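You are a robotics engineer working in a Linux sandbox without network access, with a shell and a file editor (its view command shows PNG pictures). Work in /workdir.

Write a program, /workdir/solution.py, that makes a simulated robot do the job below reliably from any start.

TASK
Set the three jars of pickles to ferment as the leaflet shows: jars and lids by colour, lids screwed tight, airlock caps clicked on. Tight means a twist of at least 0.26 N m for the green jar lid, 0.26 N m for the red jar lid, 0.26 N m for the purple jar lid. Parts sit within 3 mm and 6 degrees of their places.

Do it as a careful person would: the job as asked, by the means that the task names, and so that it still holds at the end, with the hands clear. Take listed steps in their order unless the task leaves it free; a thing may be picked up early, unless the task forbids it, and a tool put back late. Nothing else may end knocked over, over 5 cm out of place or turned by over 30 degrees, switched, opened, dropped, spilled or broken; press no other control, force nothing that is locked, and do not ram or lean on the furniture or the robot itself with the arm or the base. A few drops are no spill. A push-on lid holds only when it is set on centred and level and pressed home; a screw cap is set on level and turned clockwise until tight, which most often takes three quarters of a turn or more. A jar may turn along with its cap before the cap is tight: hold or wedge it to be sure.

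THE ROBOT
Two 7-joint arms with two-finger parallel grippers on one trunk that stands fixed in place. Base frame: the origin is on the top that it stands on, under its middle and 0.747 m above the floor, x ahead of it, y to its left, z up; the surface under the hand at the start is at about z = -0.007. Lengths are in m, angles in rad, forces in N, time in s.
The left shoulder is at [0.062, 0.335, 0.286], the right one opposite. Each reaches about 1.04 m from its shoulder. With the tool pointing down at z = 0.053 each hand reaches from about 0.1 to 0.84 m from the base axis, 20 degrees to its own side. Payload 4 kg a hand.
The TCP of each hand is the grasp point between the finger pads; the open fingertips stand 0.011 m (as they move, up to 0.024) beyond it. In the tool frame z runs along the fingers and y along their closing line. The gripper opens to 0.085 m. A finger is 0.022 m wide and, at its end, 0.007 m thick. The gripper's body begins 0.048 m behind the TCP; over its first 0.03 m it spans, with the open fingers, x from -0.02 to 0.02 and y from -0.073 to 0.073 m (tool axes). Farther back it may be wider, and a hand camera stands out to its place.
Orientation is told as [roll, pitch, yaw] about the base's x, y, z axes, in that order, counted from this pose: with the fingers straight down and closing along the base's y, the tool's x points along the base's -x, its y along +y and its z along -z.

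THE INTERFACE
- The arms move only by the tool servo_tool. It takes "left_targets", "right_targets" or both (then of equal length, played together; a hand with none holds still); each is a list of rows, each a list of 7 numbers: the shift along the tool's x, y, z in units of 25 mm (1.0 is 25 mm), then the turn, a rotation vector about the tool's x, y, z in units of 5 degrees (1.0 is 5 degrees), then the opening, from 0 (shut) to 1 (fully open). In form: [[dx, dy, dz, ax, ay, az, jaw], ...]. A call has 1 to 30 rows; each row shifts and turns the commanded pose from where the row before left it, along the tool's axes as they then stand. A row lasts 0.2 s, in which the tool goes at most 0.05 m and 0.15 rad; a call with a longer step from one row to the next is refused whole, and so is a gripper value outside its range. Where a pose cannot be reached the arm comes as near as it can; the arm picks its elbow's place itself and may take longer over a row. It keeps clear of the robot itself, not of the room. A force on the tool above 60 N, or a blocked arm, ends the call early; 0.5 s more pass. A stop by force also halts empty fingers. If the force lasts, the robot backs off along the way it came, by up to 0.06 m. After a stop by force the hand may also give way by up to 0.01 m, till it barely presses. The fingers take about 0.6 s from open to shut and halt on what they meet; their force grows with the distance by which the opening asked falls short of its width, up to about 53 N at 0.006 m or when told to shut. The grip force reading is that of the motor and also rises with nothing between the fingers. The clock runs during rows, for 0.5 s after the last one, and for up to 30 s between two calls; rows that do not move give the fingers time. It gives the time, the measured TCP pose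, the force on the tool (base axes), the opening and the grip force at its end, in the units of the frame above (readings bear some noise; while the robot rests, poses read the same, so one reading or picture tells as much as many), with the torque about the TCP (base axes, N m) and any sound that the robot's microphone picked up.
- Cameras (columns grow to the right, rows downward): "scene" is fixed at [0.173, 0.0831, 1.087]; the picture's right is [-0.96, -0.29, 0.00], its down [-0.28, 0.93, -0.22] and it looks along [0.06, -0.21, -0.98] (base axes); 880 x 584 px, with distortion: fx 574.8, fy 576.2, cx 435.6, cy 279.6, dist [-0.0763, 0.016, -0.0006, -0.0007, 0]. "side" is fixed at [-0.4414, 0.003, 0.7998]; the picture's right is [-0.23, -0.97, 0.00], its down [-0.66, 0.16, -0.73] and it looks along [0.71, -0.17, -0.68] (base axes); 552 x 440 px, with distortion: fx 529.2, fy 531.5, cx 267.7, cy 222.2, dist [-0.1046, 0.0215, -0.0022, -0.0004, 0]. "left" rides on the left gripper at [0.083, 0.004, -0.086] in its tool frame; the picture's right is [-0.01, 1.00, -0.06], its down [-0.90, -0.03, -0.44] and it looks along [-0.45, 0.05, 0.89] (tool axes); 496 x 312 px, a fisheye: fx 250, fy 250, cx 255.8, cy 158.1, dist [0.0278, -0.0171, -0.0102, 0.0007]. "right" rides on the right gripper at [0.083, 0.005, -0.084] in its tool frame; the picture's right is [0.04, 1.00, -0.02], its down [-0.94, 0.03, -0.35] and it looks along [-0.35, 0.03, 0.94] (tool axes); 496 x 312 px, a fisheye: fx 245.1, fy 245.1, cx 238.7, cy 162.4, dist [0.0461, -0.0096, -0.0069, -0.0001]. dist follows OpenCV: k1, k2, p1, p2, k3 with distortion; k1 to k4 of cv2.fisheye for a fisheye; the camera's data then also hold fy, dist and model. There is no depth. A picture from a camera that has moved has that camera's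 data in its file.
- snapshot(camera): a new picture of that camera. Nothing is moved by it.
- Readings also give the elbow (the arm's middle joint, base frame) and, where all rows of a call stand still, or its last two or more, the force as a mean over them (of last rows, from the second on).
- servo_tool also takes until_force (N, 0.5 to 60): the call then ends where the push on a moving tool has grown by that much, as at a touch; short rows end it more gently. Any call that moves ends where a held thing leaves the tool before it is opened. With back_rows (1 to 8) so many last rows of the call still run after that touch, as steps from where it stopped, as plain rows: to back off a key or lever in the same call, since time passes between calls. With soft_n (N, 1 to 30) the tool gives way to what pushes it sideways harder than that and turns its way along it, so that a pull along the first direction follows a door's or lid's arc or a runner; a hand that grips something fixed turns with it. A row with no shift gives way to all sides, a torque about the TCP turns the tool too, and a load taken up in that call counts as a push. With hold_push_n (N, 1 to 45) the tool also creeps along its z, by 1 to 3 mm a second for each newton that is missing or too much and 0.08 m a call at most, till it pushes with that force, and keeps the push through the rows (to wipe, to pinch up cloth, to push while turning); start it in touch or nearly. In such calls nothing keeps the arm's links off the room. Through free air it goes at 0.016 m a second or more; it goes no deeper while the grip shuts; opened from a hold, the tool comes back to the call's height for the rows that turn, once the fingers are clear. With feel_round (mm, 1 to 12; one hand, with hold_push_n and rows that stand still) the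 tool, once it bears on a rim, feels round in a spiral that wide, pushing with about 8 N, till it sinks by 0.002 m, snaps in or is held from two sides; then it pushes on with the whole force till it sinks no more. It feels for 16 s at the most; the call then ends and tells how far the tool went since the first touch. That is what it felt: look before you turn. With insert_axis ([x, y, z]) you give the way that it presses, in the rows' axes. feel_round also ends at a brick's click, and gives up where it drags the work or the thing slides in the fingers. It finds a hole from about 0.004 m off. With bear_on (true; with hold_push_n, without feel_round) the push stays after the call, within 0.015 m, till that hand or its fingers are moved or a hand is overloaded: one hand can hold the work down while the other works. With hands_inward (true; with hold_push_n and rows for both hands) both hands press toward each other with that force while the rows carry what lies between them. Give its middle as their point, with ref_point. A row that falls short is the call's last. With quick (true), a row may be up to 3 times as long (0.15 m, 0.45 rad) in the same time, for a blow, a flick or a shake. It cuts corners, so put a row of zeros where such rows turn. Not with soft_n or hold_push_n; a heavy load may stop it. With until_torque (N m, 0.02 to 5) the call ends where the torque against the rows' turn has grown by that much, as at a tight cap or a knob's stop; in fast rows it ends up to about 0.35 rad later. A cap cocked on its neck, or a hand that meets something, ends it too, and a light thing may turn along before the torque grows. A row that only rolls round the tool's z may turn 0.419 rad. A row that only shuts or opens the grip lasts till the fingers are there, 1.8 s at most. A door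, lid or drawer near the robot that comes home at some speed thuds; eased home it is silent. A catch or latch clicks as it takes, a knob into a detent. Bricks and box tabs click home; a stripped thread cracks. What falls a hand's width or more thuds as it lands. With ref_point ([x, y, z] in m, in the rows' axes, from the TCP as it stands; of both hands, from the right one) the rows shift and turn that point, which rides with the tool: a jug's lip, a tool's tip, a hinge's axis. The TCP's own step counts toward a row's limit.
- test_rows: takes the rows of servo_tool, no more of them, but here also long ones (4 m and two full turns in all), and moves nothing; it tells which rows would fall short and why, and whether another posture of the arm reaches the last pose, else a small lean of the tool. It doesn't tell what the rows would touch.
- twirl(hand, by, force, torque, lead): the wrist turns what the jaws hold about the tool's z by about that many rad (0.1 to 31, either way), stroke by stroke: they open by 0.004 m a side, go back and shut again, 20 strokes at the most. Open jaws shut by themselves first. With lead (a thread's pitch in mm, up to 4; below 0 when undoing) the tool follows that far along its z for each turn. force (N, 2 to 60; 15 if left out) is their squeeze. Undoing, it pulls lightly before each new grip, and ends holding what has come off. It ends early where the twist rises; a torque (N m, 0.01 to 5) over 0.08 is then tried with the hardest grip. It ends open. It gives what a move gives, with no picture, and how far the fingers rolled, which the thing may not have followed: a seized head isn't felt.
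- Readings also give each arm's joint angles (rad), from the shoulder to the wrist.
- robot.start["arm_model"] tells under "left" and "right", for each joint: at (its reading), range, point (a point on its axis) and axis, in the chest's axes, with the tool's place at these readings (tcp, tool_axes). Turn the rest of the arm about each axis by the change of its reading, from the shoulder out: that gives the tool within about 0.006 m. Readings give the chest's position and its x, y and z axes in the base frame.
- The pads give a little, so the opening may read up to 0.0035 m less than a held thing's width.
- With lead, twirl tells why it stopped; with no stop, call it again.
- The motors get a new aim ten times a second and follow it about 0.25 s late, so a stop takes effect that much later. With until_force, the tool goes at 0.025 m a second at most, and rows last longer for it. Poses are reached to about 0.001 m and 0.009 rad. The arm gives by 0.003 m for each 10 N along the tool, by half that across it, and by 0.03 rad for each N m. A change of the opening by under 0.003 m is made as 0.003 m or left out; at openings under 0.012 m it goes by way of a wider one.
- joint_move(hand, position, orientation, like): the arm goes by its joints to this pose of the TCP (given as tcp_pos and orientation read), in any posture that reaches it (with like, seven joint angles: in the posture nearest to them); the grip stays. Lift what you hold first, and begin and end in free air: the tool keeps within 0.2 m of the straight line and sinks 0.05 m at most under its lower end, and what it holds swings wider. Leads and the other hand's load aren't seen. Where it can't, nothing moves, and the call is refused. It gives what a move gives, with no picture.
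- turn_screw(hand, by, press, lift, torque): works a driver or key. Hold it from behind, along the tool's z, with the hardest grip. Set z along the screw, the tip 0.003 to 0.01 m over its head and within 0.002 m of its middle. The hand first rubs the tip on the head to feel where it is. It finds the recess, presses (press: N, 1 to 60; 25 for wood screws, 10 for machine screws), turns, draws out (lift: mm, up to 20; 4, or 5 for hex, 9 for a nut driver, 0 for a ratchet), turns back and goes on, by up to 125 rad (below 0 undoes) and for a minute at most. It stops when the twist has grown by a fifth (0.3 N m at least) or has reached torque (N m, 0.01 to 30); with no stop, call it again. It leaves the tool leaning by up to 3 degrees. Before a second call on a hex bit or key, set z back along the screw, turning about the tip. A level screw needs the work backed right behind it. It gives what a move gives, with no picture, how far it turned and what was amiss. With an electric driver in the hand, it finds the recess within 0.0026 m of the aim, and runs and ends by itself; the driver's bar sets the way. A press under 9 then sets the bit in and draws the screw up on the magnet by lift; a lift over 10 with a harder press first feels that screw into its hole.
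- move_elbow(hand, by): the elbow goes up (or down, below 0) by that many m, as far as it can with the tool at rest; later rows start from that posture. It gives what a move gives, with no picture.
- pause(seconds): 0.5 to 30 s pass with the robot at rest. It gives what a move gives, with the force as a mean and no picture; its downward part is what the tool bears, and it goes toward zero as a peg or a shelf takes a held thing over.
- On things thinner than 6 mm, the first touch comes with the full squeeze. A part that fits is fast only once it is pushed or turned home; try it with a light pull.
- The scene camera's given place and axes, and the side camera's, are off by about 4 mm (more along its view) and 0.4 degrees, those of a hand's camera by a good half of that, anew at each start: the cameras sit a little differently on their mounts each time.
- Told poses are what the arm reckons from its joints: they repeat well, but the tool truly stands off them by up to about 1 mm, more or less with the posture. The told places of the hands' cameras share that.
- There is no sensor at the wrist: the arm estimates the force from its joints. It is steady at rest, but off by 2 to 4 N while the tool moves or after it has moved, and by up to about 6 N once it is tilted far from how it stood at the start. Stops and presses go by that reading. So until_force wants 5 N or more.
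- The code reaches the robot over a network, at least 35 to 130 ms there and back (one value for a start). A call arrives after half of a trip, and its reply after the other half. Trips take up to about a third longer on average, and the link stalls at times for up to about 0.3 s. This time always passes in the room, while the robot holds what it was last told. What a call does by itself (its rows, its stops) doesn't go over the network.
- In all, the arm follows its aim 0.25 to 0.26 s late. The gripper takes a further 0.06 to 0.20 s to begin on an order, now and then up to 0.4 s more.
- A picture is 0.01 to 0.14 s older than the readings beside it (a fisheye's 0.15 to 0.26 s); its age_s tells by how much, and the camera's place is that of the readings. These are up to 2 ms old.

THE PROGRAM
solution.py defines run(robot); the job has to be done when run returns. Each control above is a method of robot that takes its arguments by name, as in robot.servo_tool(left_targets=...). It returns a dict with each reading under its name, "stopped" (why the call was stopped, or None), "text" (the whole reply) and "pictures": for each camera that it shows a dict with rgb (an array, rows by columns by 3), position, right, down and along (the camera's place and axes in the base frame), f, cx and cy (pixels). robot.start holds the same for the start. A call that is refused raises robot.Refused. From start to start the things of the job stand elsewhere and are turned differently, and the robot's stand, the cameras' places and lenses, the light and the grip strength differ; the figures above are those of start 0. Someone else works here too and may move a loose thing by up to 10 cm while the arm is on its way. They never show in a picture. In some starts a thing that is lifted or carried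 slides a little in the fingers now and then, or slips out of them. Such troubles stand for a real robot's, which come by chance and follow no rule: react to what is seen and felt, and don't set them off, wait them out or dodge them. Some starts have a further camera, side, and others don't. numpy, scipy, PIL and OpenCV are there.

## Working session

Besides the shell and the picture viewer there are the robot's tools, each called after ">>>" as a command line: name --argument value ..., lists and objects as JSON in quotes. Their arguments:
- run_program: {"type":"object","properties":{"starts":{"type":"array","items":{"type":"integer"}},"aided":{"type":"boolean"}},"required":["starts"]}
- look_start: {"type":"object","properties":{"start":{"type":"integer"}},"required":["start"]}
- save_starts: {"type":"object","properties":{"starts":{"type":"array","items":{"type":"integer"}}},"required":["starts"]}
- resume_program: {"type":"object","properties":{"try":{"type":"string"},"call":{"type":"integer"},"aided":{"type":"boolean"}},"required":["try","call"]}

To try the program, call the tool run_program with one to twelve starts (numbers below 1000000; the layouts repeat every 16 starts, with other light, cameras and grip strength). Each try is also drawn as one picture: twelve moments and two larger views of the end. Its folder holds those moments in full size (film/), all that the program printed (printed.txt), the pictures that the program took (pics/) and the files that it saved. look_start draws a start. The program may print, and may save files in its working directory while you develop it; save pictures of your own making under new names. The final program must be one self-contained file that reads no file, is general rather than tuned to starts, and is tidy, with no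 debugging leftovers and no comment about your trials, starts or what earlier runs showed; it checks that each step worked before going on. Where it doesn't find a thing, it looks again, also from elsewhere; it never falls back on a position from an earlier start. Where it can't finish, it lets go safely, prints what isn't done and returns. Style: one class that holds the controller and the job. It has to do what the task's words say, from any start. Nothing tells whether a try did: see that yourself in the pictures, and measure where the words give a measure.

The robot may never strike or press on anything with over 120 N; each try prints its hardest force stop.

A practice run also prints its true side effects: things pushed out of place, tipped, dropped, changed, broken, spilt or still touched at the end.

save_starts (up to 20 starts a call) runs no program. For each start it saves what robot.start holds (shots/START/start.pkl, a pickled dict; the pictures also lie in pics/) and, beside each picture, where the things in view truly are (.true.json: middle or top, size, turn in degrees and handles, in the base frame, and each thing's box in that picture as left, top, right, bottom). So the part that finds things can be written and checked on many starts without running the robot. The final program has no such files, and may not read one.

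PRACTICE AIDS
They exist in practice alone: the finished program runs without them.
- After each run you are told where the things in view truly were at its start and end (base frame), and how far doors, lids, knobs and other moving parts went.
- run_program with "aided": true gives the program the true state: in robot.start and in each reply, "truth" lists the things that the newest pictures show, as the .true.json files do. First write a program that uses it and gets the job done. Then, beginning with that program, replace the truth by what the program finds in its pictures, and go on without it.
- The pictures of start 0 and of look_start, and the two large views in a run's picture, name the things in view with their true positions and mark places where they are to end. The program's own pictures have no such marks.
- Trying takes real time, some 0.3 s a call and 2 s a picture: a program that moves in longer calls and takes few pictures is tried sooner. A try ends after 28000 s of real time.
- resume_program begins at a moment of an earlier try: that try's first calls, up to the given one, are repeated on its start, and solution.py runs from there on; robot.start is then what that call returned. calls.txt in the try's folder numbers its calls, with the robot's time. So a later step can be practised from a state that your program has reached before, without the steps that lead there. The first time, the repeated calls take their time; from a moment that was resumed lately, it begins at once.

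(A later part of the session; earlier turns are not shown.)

>>> run_program --starts '[120,121,122,123,124,125,126,127,133,144,145,146]'

```text
start 120: the program ran to its end; ended at 1587 s after 892 calls; force stops 0; side effects: none; picture: runs/026_start120/film.png
truly, at the start (base frame, m): cucumber pickle jar middle [0.47, 0.118, 0.043], turned -30.0 degrees; pickle press middle [0.559, -0.465, 0.005], turned -137.0 degrees; airlock middle [0.594, -0.278, 0.005], turned -41.0 degrees; pepper pickle jar middle [0.268, -0.188, 0.043], turned 31.0 degrees; pickle press middle [0.142, -0.056, 0.005], turned -134.0 degrees; airlock middle [0.567, -0.414, 0.005], turned -39.0 degrees; cabbage pickle jar middle [0.078, 0.07, 0.043], turned 59.0 degrees; pickle press middle [0.397, -0.437, 0.005], turned -166.0 degrees; airlock middle [0.702, -0.459, 0.005], turned -129.0 degrees; green jar lid middle [0.402, -0.277, 0.005], turned -20.0 degrees; airlock cap middle [0.636, -0.234, -0.003], turned 157.0 degrees; red jar lid middle [0.493, -0.374, 0.005], turned -14.0 degrees; airlock cap middle [0.721, -0.353, -0.003], turned -10.0 degrees; purple jar lid middle [0.275, -0.301, 0.005], turned -146.0 degrees; airlock cap middle [0.739, -0.498, -0.003], turned 135.0 degrees; airlock stand middle [0.611, -0.365, 0.001], turned -40.0 degrees
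truly, at the end (base frame, m): cucumber pickle jar middle [0.35, -0.089, 0.051], turned -42.0 degrees; pickle press middle [0.49, -0.216, 0.086], turned -45.0 degrees; airlock middle [0.49, -0.216, 0.129], turned 172.0 degrees; pepper pickle jar middle [0.419, -0.153, 0.051], turned -45.0 degrees; pickle press middle [0.419, -0.152, 0.086], turned 135.0 degrees; airlock middle [0.419, -0.153, 0.129], turned 159.0 degrees; cabbage pickle jar middle [0.49, -0.216, 0.051], turned -44.0 degrees; pickle press middle [0.35, -0.09, 0.086], turned -43.0 degrees; airlock middle [0.35, -0.089, 0.129], turned -162.0 degrees; green jar lid middle [0.35, -0.089, 0.102], turned -141.0 degrees; airlock cap middle [0.419, -0.153, 0.153], turned -147.0 degrees; red jar lid middle [0.419, -0.153, 0.102], turned 118.0 degrees; airlock cap middle [0.35, -0.089, 0.153], turned 29.0 degrees; purple jar lid middle [0.49, -0.216, 0.102], turned 106.0 degrees; airlock cap middle [0.49, -0.216, 0.153], turned 138.0 degrees
purple jar, airlock: it is not where it was
purple jar, airlock: it is no longer in the fingers
green jar: done
red jar: done
purple jar: done

start 121: the program ran to its end; ended at 1337 s after 759 calls; force stops 0; side effects: none; picture: runs/026_start121/film.png
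truly, at the start (base frame, m): cucumber pickle jar middle [0.101, 0.034, 0.051], turned -151.0 degrees; pickle press middle [0.218, 0.022, 0.012], turned -152.0 degrees; airlock middle [0.711, 0.019, 0.031], turned -66.0 degrees; pepper pickle jar middle [0.206, 0.205, 0.051], turned 121.0 degrees; pickle press middle [0.196, -0.141, 0.012], turned -179.0 degrees; airlock middle [0.819, 0.061, 0.025], turned 36.0 degrees; cabbage pickle jar middle [0.35, -0.066, 0.051], turned -45.0 degrees; pickle press middle [0.655, 0.145, 0.012], turned -7.0 degrees; airlock middle [0.743, 0.097, 0.025], turned 72.0 degrees; green jar lid middle [0.536, -0.075, 0.012], turned 170.0 degrees; airlock cap middle [0.554, 0.154, 0.004], turned -58.0 degrees; red jar lid middle [0.637, -0.191, 0.012], turned 123.0 degrees; airlock cap middle [0.759, 0.182, 0.004], turned 51.0 degrees; purple jar lid middle [0.608, -0.067, 0.012], turned -30.0 degrees; airlock cap middle [0.839, 0.201, 0.004], turned 168.0 degrees; pickle batch leaflet middle [0.592, 0.348, 0.134], turned 4.0 degrees
truly, at the end (base frame, m): cucumber pickle jar middle [0.363, 0.071, 0.059], turned -178.0 degrees; pickle press middle [0.362, 0.071, 0.095], turned -178.0 degrees; airlock middle [0.363, 0.071, 0.139], turned -50.0 degrees; pepper pickle jar middle [0.459, 0.076, 0.059], turned -179.0 degrees; pickle press middle [0.459, 0.076, 0.095], turned -178.0 degrees; airlock middle [0.556, 0.082, 0.139], turned -24.0 degrees; cabbage pickle jar middle [0.556, 0.081, 0.059], turned -179.0 degrees; pickle press middle [0.556, 0.082, 0.095], turned 1.0 degrees; airlock middle [0.459, 0.076, 0.139], turned -1.0 degrees; green jar lid middle [0.363, 0.071, 0.111], turned 41.0 degrees; airlock cap middle [0.556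, 0.082, 0.163], turned -57.0 degrees; red jar lid middle [0.459, 0.076, 0.111], turned 70.0 degrees; airlock cap middle [0.363, 0.071, 0.163], turned 3.0 degrees; purple jar lid middle [0.556, 0.081, 0.111], turned -38.0 degrees; airlock cap middle [0.459, 0.076, 0.163], turned -176.0 degrees
green jar, jar: it is not where it was
green jar: done
red jar: done
purple jar: done

start 122: the program ran to its end; ended at 1123 s after 696 calls; force stops 0; side effects: none; picture: runs/026_start122/film.png
truly, at the start (base frame, m): cucumber pickle jar middle [0.129, 0.045, 0.046], turned 80.0 degrees; pickle press middle [0.195, -0.142, 0.008], turned -142.0 degrees; airlock middle [0.489, -0.371, 0.027], turned -162.0 degrees; pepper pickle jar middle [0.344, 0.048, 0.046], turned -19.0 degrees; pickle press middle [0.386, -0.314, 0.008], turned -62.0 degrees; airlock middle [0.532, -0.412, 0.027], turned 73.0 degrees; cabbage pickle jar middle [0.051, -0.176, 0.046], turned -87.0 degrees; pickle press middle [0.286, -0.192, 0.008], turned 2.0 degrees; airlock middle [0.605, -0.413, 0.021], turned 131.0 degrees; green jar lid middle [0.38, -0.396, 0.008], turned 59.0 degrees; airlock cap middle [0.552, -0.234, 0.0], turned -124.0 degrees; red jar lid middle [0.222, -0.259, 0.008], turned -47.0 degrees; airlock cap middle [0.579, -0.331, 0.0], turned 13.0 degrees; purple jar lid middle [0.399, -0.508, 0.008], turned -131.0 degrees; airlock cap middle [0.667, -0.396, 0.0], turned 14.0 degrees; pickle batch leaflet middle [0.695, -0.13, 0.137], turned -42.0 degrees
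truly, at the end (base frame, m): cucumber pickle jar middle [0.295, -0.111, 0.054], turned 45.0 degrees; pickle press middle [0.296, -0.111, 0.09], turned -46.0 degrees; airlock middle [0.436, -0.239, 0.133], turned -117.0 degrees; pepper pickle jar middle [0.365, -0.175, 0.054], turned -45.0 degrees; pickle press middle [0.365, -0.175, 0.09], turned -45.0 degrees; airlock middle [0.365, -0.175, 0.133], turned 119.0 degrees; cabbage pickle jar middle [0.436, -0.239, 0.054], turned -136.0 degrees; pickle press middle [0.436, -0.24, 0.09], turned -46.0 degrees; green jar lid middle [0.295, -0.111, 0.106], turned 95.0 degrees; airlock cap middle [0.436, -0.239, 0.157], turned -87.0 degrees; red jar lid middle [0.365, -0.175, 0.106], turned -85.0 degrees; airlock cap middle [0.365, -0.175, 0.157], turned 78.0 degrees; purple jar lid middle [0.436, -0.239, 0.106], turned -50.0 degrees; airlock cap middle [0.295, -0.111, 0.157], turned 93.0 degrees
green jar: done
red jar: done
purple jar: done

start 123: the program ran to its end; ended at 1159 s after 708 calls; force stops 0; side effects: none; picture: runs/026_start123/film.png
truly, at the start (base frame, m): cucumber pickle jar middle [0.073, 0.174, 0.048], turned -28.0 degrees; pickle press middle [0.202, -0.121, 0.009], turned 70.0 degrees; airlock middle [0.469, -0.241, 0.023], turned -158.0 degrees; pepper pickle jar middle [0.378, 0.056, 0.048], turned -65.0 degrees; pickle press middle [0.455, -0.008, 0.009], turned -156.0 degrees; airlock middle [0.597, -0.332, 0.029], turned 99.0 degrees; cabbage pickle jar middle [0.32, 0.199, 0.048], turned 31.0 degrees; pickle press middle [0.43, -0.414, 0.009], turned 55.0 degrees; airlock middle [0.647, -0.316, 0.023], turned 111.0 degrees; green jar lid middle [0.418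, -0.281, 0.01], turned -47.0 degrees; airlock cap middle [0.479, -0.342, 0.002], turned -37.0 degrees; red jar lid middle [0.261, -0.353, 0.01], turned -24.0 degrees; airlock cap middle [0.601, -0.209, 0.002], turned -70.0 degrees; purple jar lid middle [0.281, -0.157, 0.01], turned -50.0 degrees; airlock cap middle [0.761, -0.358, 0.002], turned -123.0 degrees; airlock stand middle [0.597, -0.332, 0.006], turned -63.0 degrees
truly, at the end (base frame, m): cucumber pickle jar middle [0.315, -0.017, 0.056], turned 46.0 degrees; pickle press middle [0.314, -0.016, 0.091], turned 136.0 degrees; airlock middle [0.315, -0.017, 0.135], turned -140.0 degrees; pepper pickle jar middle [0.384, -0.083, 0.056], turned -135.0 degrees; pickle press middle [0.451, -0.148, 0.091], turned 134.0 degrees; airlock middle [0.452, -0.148, 0.135], turned 158.0 degrees; cabbage pickle jar middle [0.452, -0.148, 0.056], turned 44.0 degrees; pickle press middle [0.383, -0.083, 0.091], turned 135.0 degrees; airlock middle [0.384, -0.083, 0.135], turned -159.0 degrees; green jar lid middle [0.315, -0.017, 0.107], turned 1.0 degrees; airlock cap middle [0.315, -0.017, 0.159], turned 46.0 degrees; red jar lid middle [0.384, -0.083, 0.107], turned -21.0 degrees; airlock cap middle [0.384, -0.083, 0.159], turned -14.0 degrees; purple jar lid middle [0.452, -0.148, 0.107], turned -79.0 degrees; airlock cap middle [0.452, -0.148, 0.159], turned -149.0 degrees
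purple jar, jar: it is not where it was
green jar: done
red jar: done
purple jar: done

start 124: the program ran to its end; ended at 1120 s after 681 calls; force stops 0; side effects: none; picture: runs/026_start124/film.png
truly, at the start (base frame, m): cucumber pickle jar middle [0.177, -0.085, 0.045], turned -57.0 degrees; pickle press middle [0.203, -0.336, 0.006], turned 23.0 degrees; airlock middle [0.496, -0.358, 0.025], turned 69.0 degrees; pepper pickle jar middle [0.123, 0.168, 0.045], turned -137.0 degrees; pickle press middle [0.351, -0.46, 0.006], turned -170.0 degrees; airlock middle [0.545, -0.392, 0.025], turned -103.0 degrees; cabbage pickle jar middle [0.434, 0.036, 0.045], turned -9.0 degrees; pickle press middle [0.45, -0.426, 0.006], turned -3.0 degrees; airlock middle [0.559, -0.572, 0.019], turned 147.0 degrees; green jar lid middle [0.247, -0.2, 0.006], turned -14.0 degrees; airlock cap middle [0.621, -0.261, -0.002], turned 63.0 degrees; red jar lid middle [0.319, -0.243, 0.006], turned 17.0 degrees; airlock cap middle [0.574, -0.313, -0.002], turned 118.0 degrees; purple jar lid middle [0.327, -0.343, 0.006], turned -44.0 degrees; airlock cap middle [0.768, -0.402, -0.002], turned -149.0 degrees; airlock stand middle [0.545, -0.392, 0.002], turned -35.0 degrees
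truly, at the end (base frame, m): cucumber pickle jar middle [0.295, -0.088, 0.053], turned -45.0 degrees; pickle press middle [0.433, -0.225, 0.089], turned -47.0 degrees; airlock middle [0.362, -0.157, 0.133], turned 99.0 degrees; pepper pickle jar middle [0.362, -0.157, 0.053], turned 134.0 degrees; pickle press middle [0.294, -0.089, 0.089], turned -45.0 degrees; airlock middle [0.432, -0.225, 0.133], turned -73.0 degrees; cabbage pickle jar middle [0.433, -0.225, 0.053], turned -46.0 degrees; pickle press middle [0.362, -0.157, 0.089], turned -46.0 degrees; airlock middle [0.295, -0.089, 0.133], turned 177.0 degrees; green jar lid middle [0.295, -0.088, 0.105], turned 114.0 degrees; airlock cap middle [0.362, -0.157, 0.157], turned 121.0 degrees; red jar lid middle [0.362, -0.157, 0.105], turned 144.0 degrees; airlock cap middle [0.295, -0.089, 0.157], turned 180.0 degrees; purple jar lid middle [0.433, -0.225, 0.105], turned 142.0 degrees; airlock cap middle [0.432, -0.225, 0.157], turned -135.0 degrees
green jar: done
red jar: done
purple jar: done

start 125: the program ran to its end; ended at 1201 s after 750 calls; force stops 0; side effects: none; picture: runs/026_start125/film.png
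truly, at the start (base frame, m): cucumber pickle jar middle [0.075, 0.207, 0.049], turned -48.0 degrees; pickle press middle [0.116, -0.141, 0.01], turned 131.0 degrees; airlock middle [0.409, -0.321, 0.023], turned -125.0 degrees; pepper pickle jar middle [0.209, 0.175, 0.049], turned -19.0 degrees; pickle press middle [0.203, -0.374, 0.01], turned -110.0 degrees; airlock middle [0.535, -0.246, 0.023], turned 62.0 degrees; cabbage pickle jar middle [0.132, 0.087, 0.049], turned 122.0 degrees; pickle press middle [0.365, -0.215, 0.01], turned 8.0 degrees; airlock middle [0.469, -0.351, 0.023], turned 1.0 degrees; green jar lid middle [0.25, -0.075, 0.01], turned -40.0 degrees; airlock cap middle [0.492, -0.157, 0.002], turned -35.0 degrees; red jar lid middle [0.289, 0.108, 0.01], turned -101.0 degrees; airlock cap middle [0.56, -0.208, 0.002], turned -38.0 degrees; purple jar lid middle [0.243, -0.257, 0.01], turned 9.0 degrees; airlock cap middle [0.64, -0.368, 0.002], turned -22.0 degrees; pickle batch leaflet middle [0.61, 0.002, 0.12], turned -58.0 degrees
truly, at the end (base frame, m): cucumber pickle jar middle [0.266, 0.013, 0.056], turned -44.0 degrees; pickle press middle [0.338, -0.05, 0.092], turned 138.0 degrees; airlock middle [0.266, 0.013, 0.136], turned -126.0 degrees; pepper pickle jar middle [0.339, -0.049, 0.056], turned 48.0 degrees; pickle press middle [0.411, -0.114, 0.092], turned 136.0 degrees; airlock middle [0.411, -0.113, 0.136], turned 46.0 degrees; cabbage pickle jar middle [0.411, -0.113, 0.056], turned 46.0 degrees; pickle press middle [0.266, 0.012, 0.092], turned -44.0 degrees; airlock middle [0.339, -0.049, 0.136], turned 91.0 degrees; green jar lid middle [0.266, 0.013, 0.108], turned -3.0 degrees; airlock cap middle [0.411, -0.113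, 0.16], turned -23.0 degrees; red jar lid middle [0.339, -0.049, 0.108], turned 133.0 degrees; airlock cap middle [0.339, -0.049, 0.16], turned 21.0 degrees; purple jar lid middle [0.411, -0.113, 0.108], turned -14.0 degrees; airlock cap middle [0.266, 0.013, 0.16], turned 79.0 degrees
green jar, jar: stopped in row 2 (right hand): the held thing left the tool; the commanded pose is now the measured one
green jar: done
red jar: done
purple jar: done

start 126: the program ran to its end; ended at 1113 s after 652 calls; force stops 0; side effects: none; picture: runs/026_start126/film.png
truly, at the start (base frame, m): cucumber pickle jar middle [0.128, -0.009, 0.049], turned 9.0 degrees; pickle press middle [0.313, -0.145, 0.008], turned 173.0 degrees; airlock middle [0.683, 0.051, 0.028], turned -93.0 degrees; pepper pickle jar middle [0.22, 0.147, 0.049], turned 151.0 degrees; pickle press middle [0.1, -0.118, 0.008], turned 3.0 degrees; airlock middle [0.764, -0.014, 0.022], turned -50.0 degrees; cabbage pickle jar middle [0.054, 0.101, 0.049], turned -86.0 degrees; pickle press middle [0.199, -0.004, 0.008], turned -178.0 degrees; airlock middle [0.608, 0.043, 0.022], turned 47.0 degrees; green jar lid middle [0.544, -0.071, 0.009], turned 16.0 degrees; airlock cap middle [0.527, 0.155, 0.0], turned 36.0 degrees; red jar lid middle [0.626, -0.159, 0.009], turned -108.0 degrees; airlock cap middle [0.649, 0.198, 0.0], turned 37.0 degrees; purple jar lid middle [0.346, -0.057, 0.009], turned 56.0 degrees; airlock cap middle [0.762, 0.117, 0.0], turned 56.0 degrees; pickle batch leaflet middle [0.535, 0.336, 0.128], turned 0.0 degrees
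truly, at the end (base frame, m): cucumber pickle jar middle [0.278, 0.057, 0.057], turned -1.0 degrees; pickle press middle [0.278, 0.056, 0.095], turned 179.0 degrees; airlock middle [0.38, 0.058, 0.14], turned 130.0 degrees; pepper pickle jar middle [0.379, 0.058, 0.057], turned 180.0 degrees; pickle press middle [0.38, 0.057, 0.095], turned 0.0 degrees; airlock middle [0.479, 0.058, 0.14], turned 10.0 degrees; cabbage pickle jar middle [0.48, 0.058, 0.057], turned -180.0 degrees; pickle press middle [0.479, 0.058, 0.095], turned -179.0 degrees; airlock middle [0.278, 0.057, 0.14], turned 77.0 degrees; green jar lid middle [0.278, 0.057, 0.112], turned -85.0 degrees; airlock cap middle [0.278, 0.057, 0.165], turned 46.0 degrees; red jar lid middle [0.379, 0.058, 0.112], turned -118.0 degrees; airlock cap middle [0.38, 0.058, 0.165], turned -28.0 degrees; purple jar lid middle [0.48, 0.058, 0.112], turned 73.0 degrees; airlock cap middle [0.479, 0.058, 0.165], turned 75.0 degrees
green jar: done
red jar: done
purple jar: done

start 127: the program ran to its end; ended at 1069 s after 649 calls; force stops 0; side effects: none; picture: runs/026_start127/film.png
truly, at the start (base frame, m): cucumber pickle jar middle [0.26, 0.17, 0.04], turned 7.0 degrees; pickle press middle [0.231, -0.022, 0.003], turned -127.0 degrees; airlock middle [0.69, 0.04, 0.022], turned -171.0 degrees; pepper pickle jar middle [0.193, 0.071, 0.04], turned -131.0 degrees; pickle press middle [0.487, -0.081, 0.003], turned -26.0 degrees; airlock middle [0.747, 0.044, 0.022], turned -149.0 degrees; cabbage pickle jar middle [0.081, 0.068, 0.04], turned -87.0 degrees; pickle press middle [0.325, -0.029, 0.003], turned 58.0 degrees; airlock middle [0.797, -0.019, 0.016], turned 148.0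 degrees; green jar lid middle [0.654, -0.067, 0.004], turned 4.0 degrees; airlock cap middle [0.686, 0.194, -0.004], turned -167.0 degrees; red jar lid middle [0.744, -0.114, 0.004], turned 11.0 degrees; airlock cap middle [0.706, 0.148, -0.004], turned -117.0 degrees; purple jar lid middle [0.64, 0.155, 0.004], turned -83.0 degrees; airlock cap middle [0.828, 0.176, -0.004], turned 4.0 degrees; pickle batch leaflet middle [0.647, 0.339, 0.13], turned 5.0 degrees
truly, at the end (base frame, m): cucumber pickle jar middle [0.369, 0.082, 0.048], turned 2.0 degrees; pickle press middle [0.462, 0.089, 0.083], turned -175.0 degrees; airlock middle [0.369, 0.082, 0.124], turned -171.0 degrees; pepper pickle jar middle [0.462, 0.089, 0.048], turned -85.0 degrees; pickle press middle [0.368, 0.082, 0.083], turned 2.0 degrees; airlock middle [0.462, 0.088, 0.124], turned 91.0 degrees; cabbage pickle jar middle [0.553, 0.097, 0.048], turned -178.0 degrees; pickle press middle [0.553, 0.097, 0.083], turned 2.0 degrees; airlock middle [0.553, 0.097, 0.124], turned 58.0 degrees; green jar lid middle [0.369, 0.082, 0.098], turned -65.0 degrees; airlock cap middle [0.462, 0.088, 0.148], turned 125.0 degrees; red jar lid middle [0.462, 0.089, 0.098], turned -100.0 degrees; airlock cap middle [0.369, 0.082, 0.148], turned 171.0 degrees; purple jar lid middle [0.553, 0.097, 0.098], turned 163.0 degrees; airlock cap middle [0.553, 0.097, 0.148], turned -11.0 degrees
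green jar: done
red jar: done
purple jar: done

start 133: the program ran to its end; ended at 1097 s after 641 calls; force stops 0; side effects: none; picture: runs/026_start133/film.png
truly, at the start (base frame, m): cucumber pickle jar middle [0.142, 0.028, 0.044], turned 5.0 degrees; pickle press middle [0.604, -0.081, 0.004], turned 70.0 degrees; airlock middle [0.671, -0.006, 0.018], turned -172.0 degrees; pepper pickle jar middle [0.255, 0.113, 0.044], turned 25.0 degrees; pickle press middle [0.607, 0.009, 0.004], turned -89.0 degrees; airlock middle [0.829, 0.006, 0.018], turned -166.0 degrees; cabbage pickle jar middle [0.109, -0.081, 0.044], turned 119.0 degrees; pickle press middle [0.432, -0.067, 0.004], turned -20.0 degrees; airlock middle [0.867, -0.067, 0.018], turned 115.0 degrees; green jar lid middle [0.47, -0.142, 0.005], turned -3.0 degrees; airlock cap middle [0.691, 0.179, -0.004], turned -57.0 degrees; red jar lid middle [0.373, -0.19, 0.005], turned 10.0 degrees; airlock cap middle [0.759, 0.186, -0.004], turned 20.0 degrees; purple jar lid middle [0.78, -0.055, 0.005], turned -78.0 degrees; airlock cap middle [0.832, 0.157, -0.004], turned -166.0 degrees; pickle batch leaflet middle [0.584, 0.338, 0.131], turned 11.0 degrees
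truly, at the end (base frame, m): cucumber pickle jar middle [0.355, 0.074, 0.052], turned 3.0 degrees; pickle press middle [0.355, 0.074, 0.089], turned 4.0 degrees; airlock middle [0.355, 0.074, 0.134], turned -142.0 degrees; pepper pickle jar middle [0.453, 0.084, 0.052], turned 4.0 degrees; pickle press middle [0.551, 0.096, 0.089], turned -175.0 degrees; airlock middle [0.453, 0.084, 0.134], turned -76.0 degrees; cabbage pickle jar middle [0.552, 0.095, 0.052], turned -176.0 degrees; pickle press middle [0.453, 0.085, 0.089], turned 5.0 degrees; airlock middle [0.552, 0.095, 0.134], turned -154.0 degrees; green jar lid middle [0.355, 0.074, 0.105], turned -171.0 degrees; airlock cap middle [0.355, 0.074, 0.158], turned -9.0 degrees; red jar lid middle [0.453, 0.084, 0.105], turned 173.0 degrees; airlock cap middle [0.453, 0.084, 0.158], turned -39.0 degrees; purple jar lid middle [0.552, 0.095, 0.105], turned 101.0 degrees; airlock cap middle [0.552, 0.095, 0.158], turned -158.0 degrees
green jar: done
red jar: done
purple jar: done

start 144: the program ran to its end; ended at 1146 s after 668 calls; force stops 0; side effects: none; picture: runs/026_start144/film.png
truly, at the start (base frame, m): cucumber pickle jar middle [0.113, -0.121, 0.049], turned 129.0 degrees; pickle press middle [0.412, -0.052, 0.007], turned -110.0 degrees; airlock middle [0.5, -0.365, 0.028], turned -67.0 degrees; pepper pickle jar middle [0.072, 0.146, 0.049], turned 14.0 degrees; pickle press middle [0.266, -0.176, 0.007], turned -33.0 degrees; airlock middle [0.547, -0.408, 0.028], turned 99.0 degrees; cabbage pickle jar middle [0.253, 0.053, 0.049], turned -90.0 degrees; pickle press middle [0.436, -0.303, 0.007], turned -44.0 degrees; airlock middle [0.511, -0.508, 0.021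], turned 173.0 degrees; green jar lid middle [0.252, -0.29, 0.008], turned 140.0 degrees; airlock cap middle [0.539, -0.219, -0.001], turned -54.0 degrees; red jar lid middle [0.333, -0.362, 0.008], turned -57.0 degrees; airlock cap middle [0.6, -0.295, -0.001], turned 142.0 degrees; purple jar lid middle [0.411, -0.451, 0.008], turned 48.0 degrees; airlock cap middle [0.665, -0.325, -0.001], turned -158.0 degrees; airlock stand middle [0.547, -0.408, 0.003], turned -43.0 degrees
truly, at the end (base frame, m): cucumber pickle jar middle [0.306, -0.054, 0.057], turned 126.0 degrees; pickle press middle [0.371, -0.136, 0.095], turned 125.0 degrees; airlock middle [0.37, -0.136, 0.141], turned 83.0 degrees; pepper pickle jar middle [0.37, -0.135, 0.057], turned -52.0 degrees; pickle press middle [0.307, -0.054, 0.095], turned 128.0 degrees; airlock middle [0.433, -0.214, 0.141], turned -111.0 degrees; cabbage pickle jar middle [0.433, -0.214, 0.057], turned -54.0 degrees; pickle press middle [0.433, -0.215, 0.095], turned -57.0 degrees; airlock middle [0.306, -0.055, 0.141], turned -112.0 degrees; green jar lid middle [0.306, -0.054, 0.112], turned 96.0 degrees; airlock cap middle [0.37, -0.136, 0.168], turned -37.0 degrees; red jar lid middle [0.37, -0.135, 0.112], turned -107.0 degrees; airlock cap middle [0.306, -0.055, 0.167], turned 140.0 degrees; purple jar lid middle [0.433, -0.214, 0.112], turned 106.0 degrees; airlock cap middle [0.433, -0.214, 0.168], turned -112.0 degrees
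green jar: done
red jar: done
purple jar: done

start 145: the program ran to its end; ended at 1071 s after 652 calls; force stops 0; side effects: none; picture: runs/026_start145/film.png
truly, at the start (base frame, m): 
truly, at the end (base frame, m): cucumber pickle jar middle [0.277, 0.017, 0.057], turned -136.0 degrees; pickle press middle [0.417, -0.111, 0.092], turned 133.0 degrees; airlock middle [0.278, 0.017, 0.135], turned -49.0 degrees; pepper pickle jar middle [0.347, -0.047, 0.057], turned -44.0 degrees; pickle press middle [0.346, -0.047, 0.092], turned 141.0 degrees; airlock middle [0.417, -0.111, 0.135], turned -28.0 degrees; cabbage pickle jar middle [0.417, -0.111, 0.057], turned -136.0 degrees; pickle press middle [0.277, 0.018, 0.092], turned 136.0 degrees; airlock middle [0.346, -0.048, 0.135], turned 110.0 degrees; green jar lid middle [0.277, 0.017, 0.108], turned 144.0 degrees; airlock cap middle [0.417, -0.111, 0.159], turned 167.0 degrees; red jar lid middle [0.347, -0.047, 0.108], turned 6.0 degrees; airlock cap middle [0.278, 0.017, 0.159], turned 3.0 degrees; purple jar lid middle [0.417, -0.111, 0.108], turned -55.0 degrees; airlock cap middle [0.346, -0.048, 0.159], turned -118.0 degrees
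green jar: done
red jar: done
purple jar: done

start 146: the program ran to its end; ended at 1083 s after 648 calls; force stops 0; side effects: none; picture: runs/026_start146/film.png
truly, at the start (base frame, m): cucumber pickle jar middle [0.156, 0.134, 0.05], turned -41.0 degrees; pickle press middle [0.5, 0.078, 0.009], turned -173.0 degrees; airlock middle [0.512, -0.324, 0.03], turned 18.0 degrees; pepper pickle jar middle [0.09, 0.066, 0.05], turned 128.0 degrees; pickle press middle [0.259, -0.212, 0.009], turned 75.0 degrees; airlock middle [0.559, -0.365, 0.03], turned -176.0 degrees; cabbage pickle jar middle [0.298, 0.143, 0.05], turned -173.0 degrees; pickle press middle [0.148, -0.06, 0.009], turned -115.0 degrees; airlock middle [0.512, -0.576, 0.024], turned 103.0 degrees; green jar lid middle [0.225, -0.142, 0.01], turned 137.0 degrees; airlock cap middle [0.541, -0.276, 0.001], turned 91.0 degrees; red jar lid middle [0.368, -0.393, 0.01], turned -31.0 degrees; airlock cap middle [0.62, -0.316, 0.001], turned -76.0 degrees; purple jar lid middle [0.358, -0.26, 0.01], turned 58.0 degrees; airlock cap middle [0.715, -0.429, 0.001], turned 30.0 degrees; airlock stand middle [0.559, -0.365, 0.005], turned -41.0 degrees
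truly, at the end (base frame, m): cucumber pickle jar middle [0.334, -0.043, 0.058], turned -52.0 degrees; pickle press middle [0.333, -0.043, 0.096], turned 128.0 degrees; airlock middle [0.401, -0.118, 0.142], turned 19.0 degrees; pepper pickle jar middle [0.401, -0.118, 0.058], turned 40.0 degrees; pickle press middle [0.401, -0.118, 0.096], turned 131.0 degrees; airlock middle [0.468, -0.194, 0.142], turned -176.0 degrees; cabbage pickle jar middle [0.468, -0.194, 0.058], turned 131.0 degrees; pickle press middle [0.468, -0.194, 0.096], turned 131.0 degrees; airlock middle [0.333, -0.042, 0.142], turned -138.0 degrees; green jar lid middle [0.334, -0.043, 0.113], turned 39.0 degrees; airlock cap middle [0.468, -0.194, 0.167], turned 131.0 degrees; red jar lid middle [0.401, -0.118, 0.113], turned -96.0 degrees; airlock cap middle [0.401, -0.118, 0.167], turned -19.0 degrees; purple jar lid middle [0.468, -0.194, 0.113], turned 38.0 degrees; airlock cap middle [0.333, -0.042, 0.167], turned 116.0 degrees
green jar: done
red jar: done
purple jar: done
```

View /workdir/runs/026_start122/film.png

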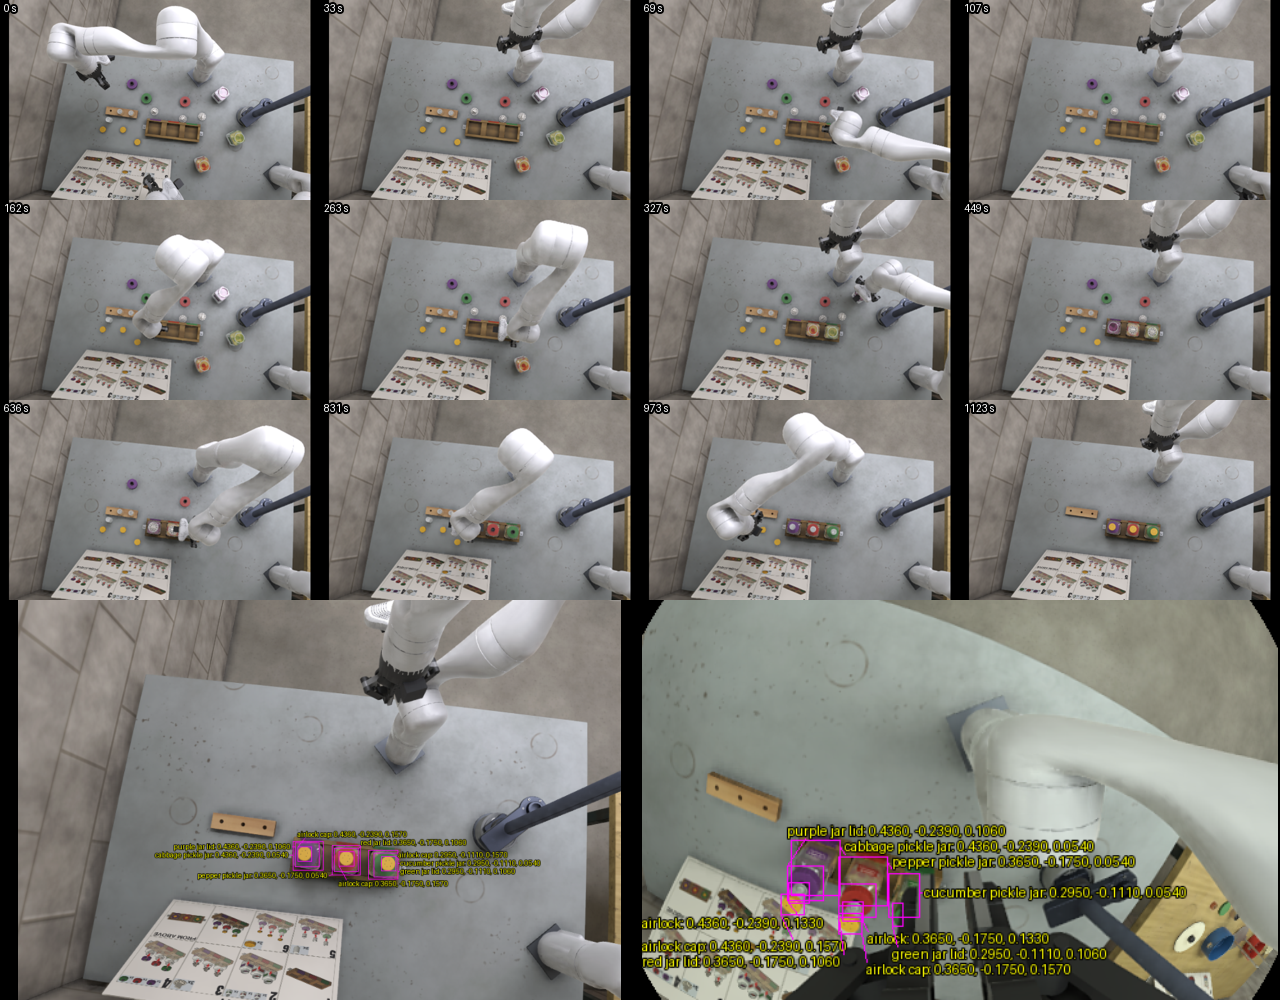

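View /workdir/runs/026_start120/film.png

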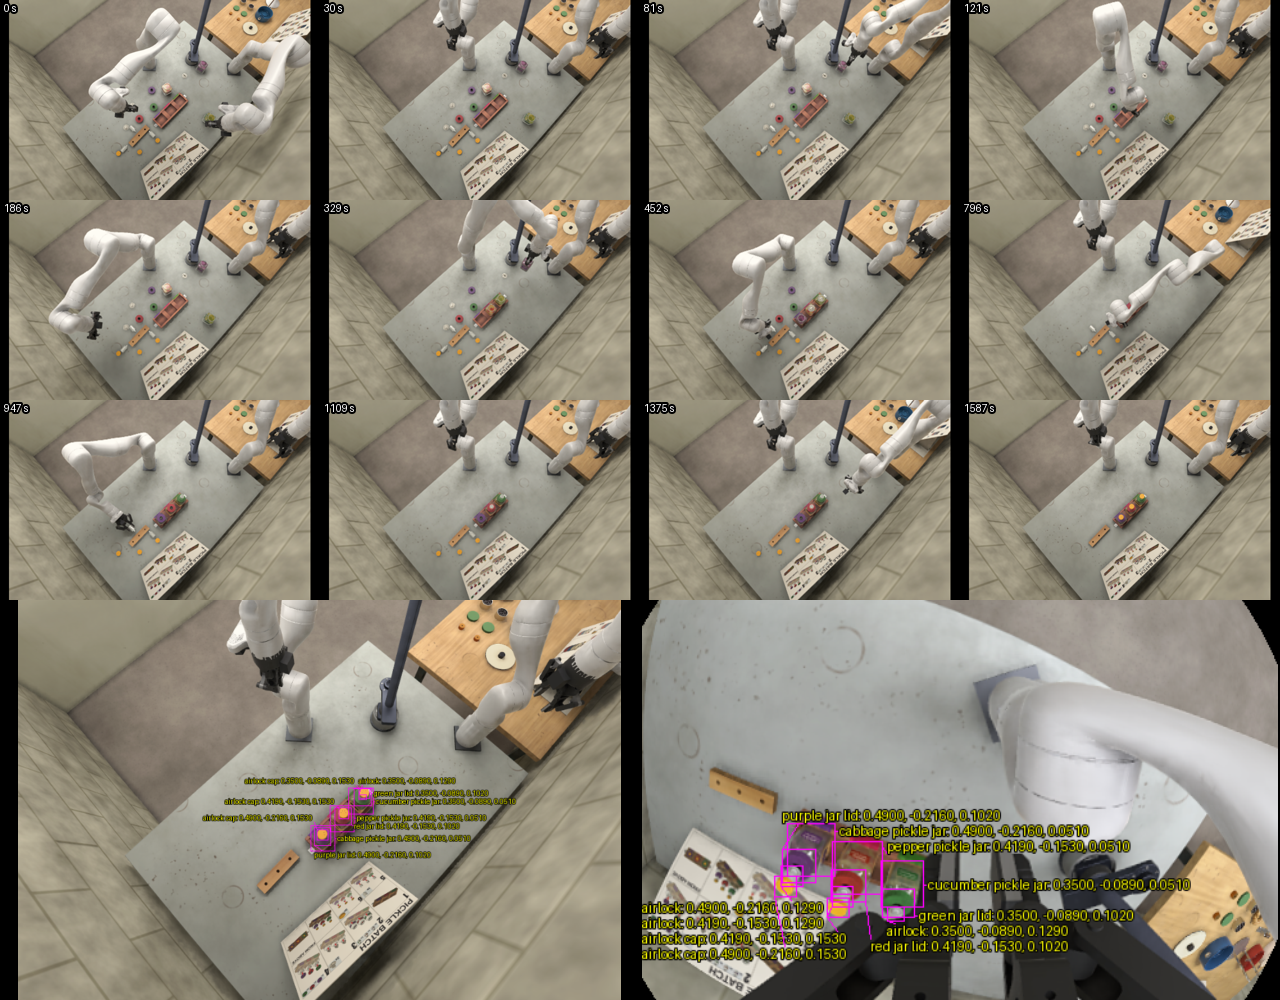

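View /workdir/runs/026_start125/film.png

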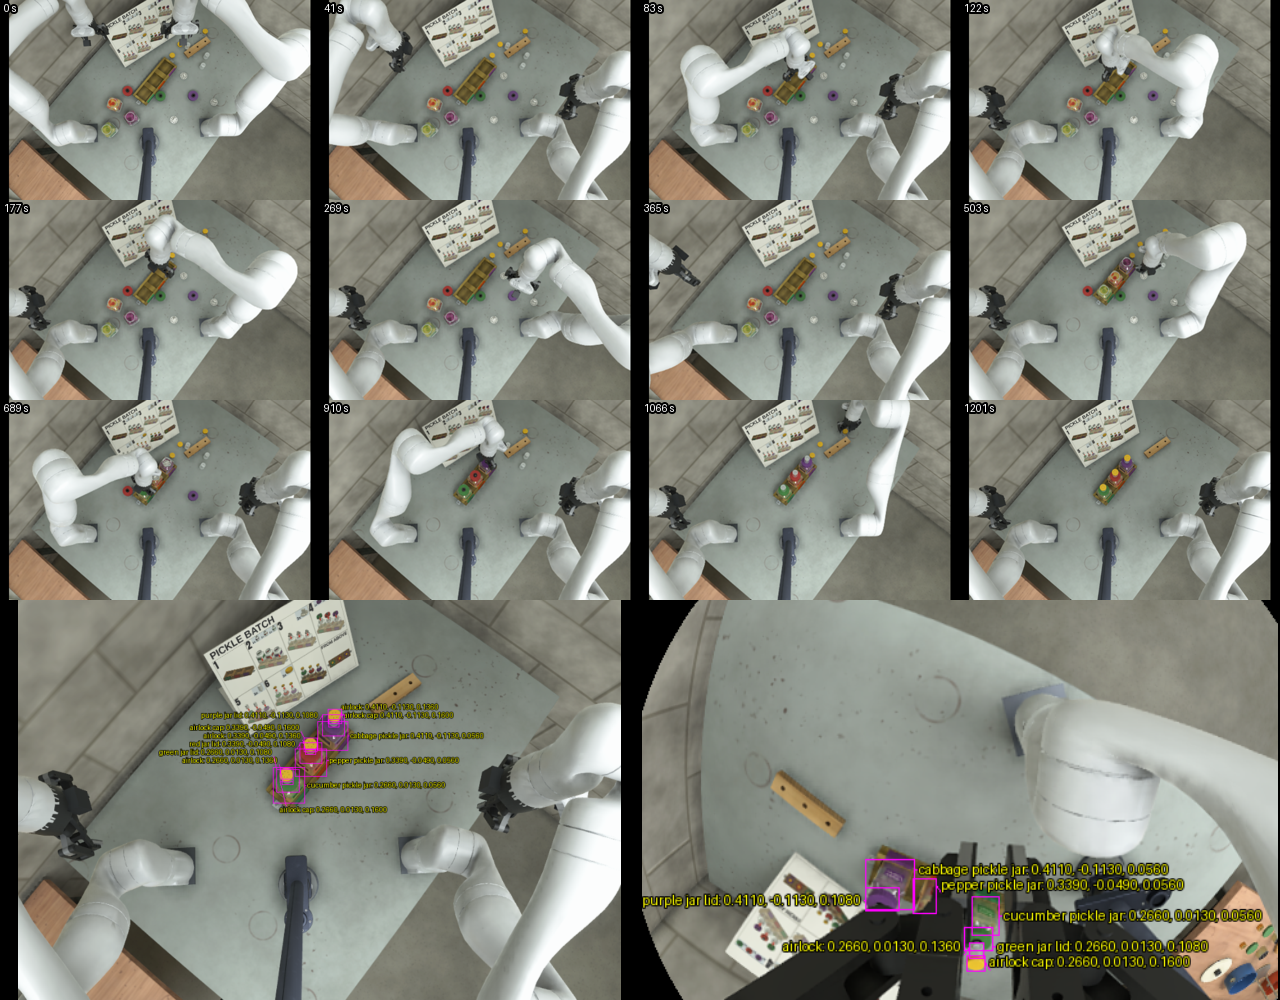

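```bash
cd /workdir && cmp solution.py runs/026_start120/solution.py && echo "final file = tested file"; grep -n "open(\|pickle\.\|truth\|imwrite" solution.py | head
```

```text
final file = tested file
```

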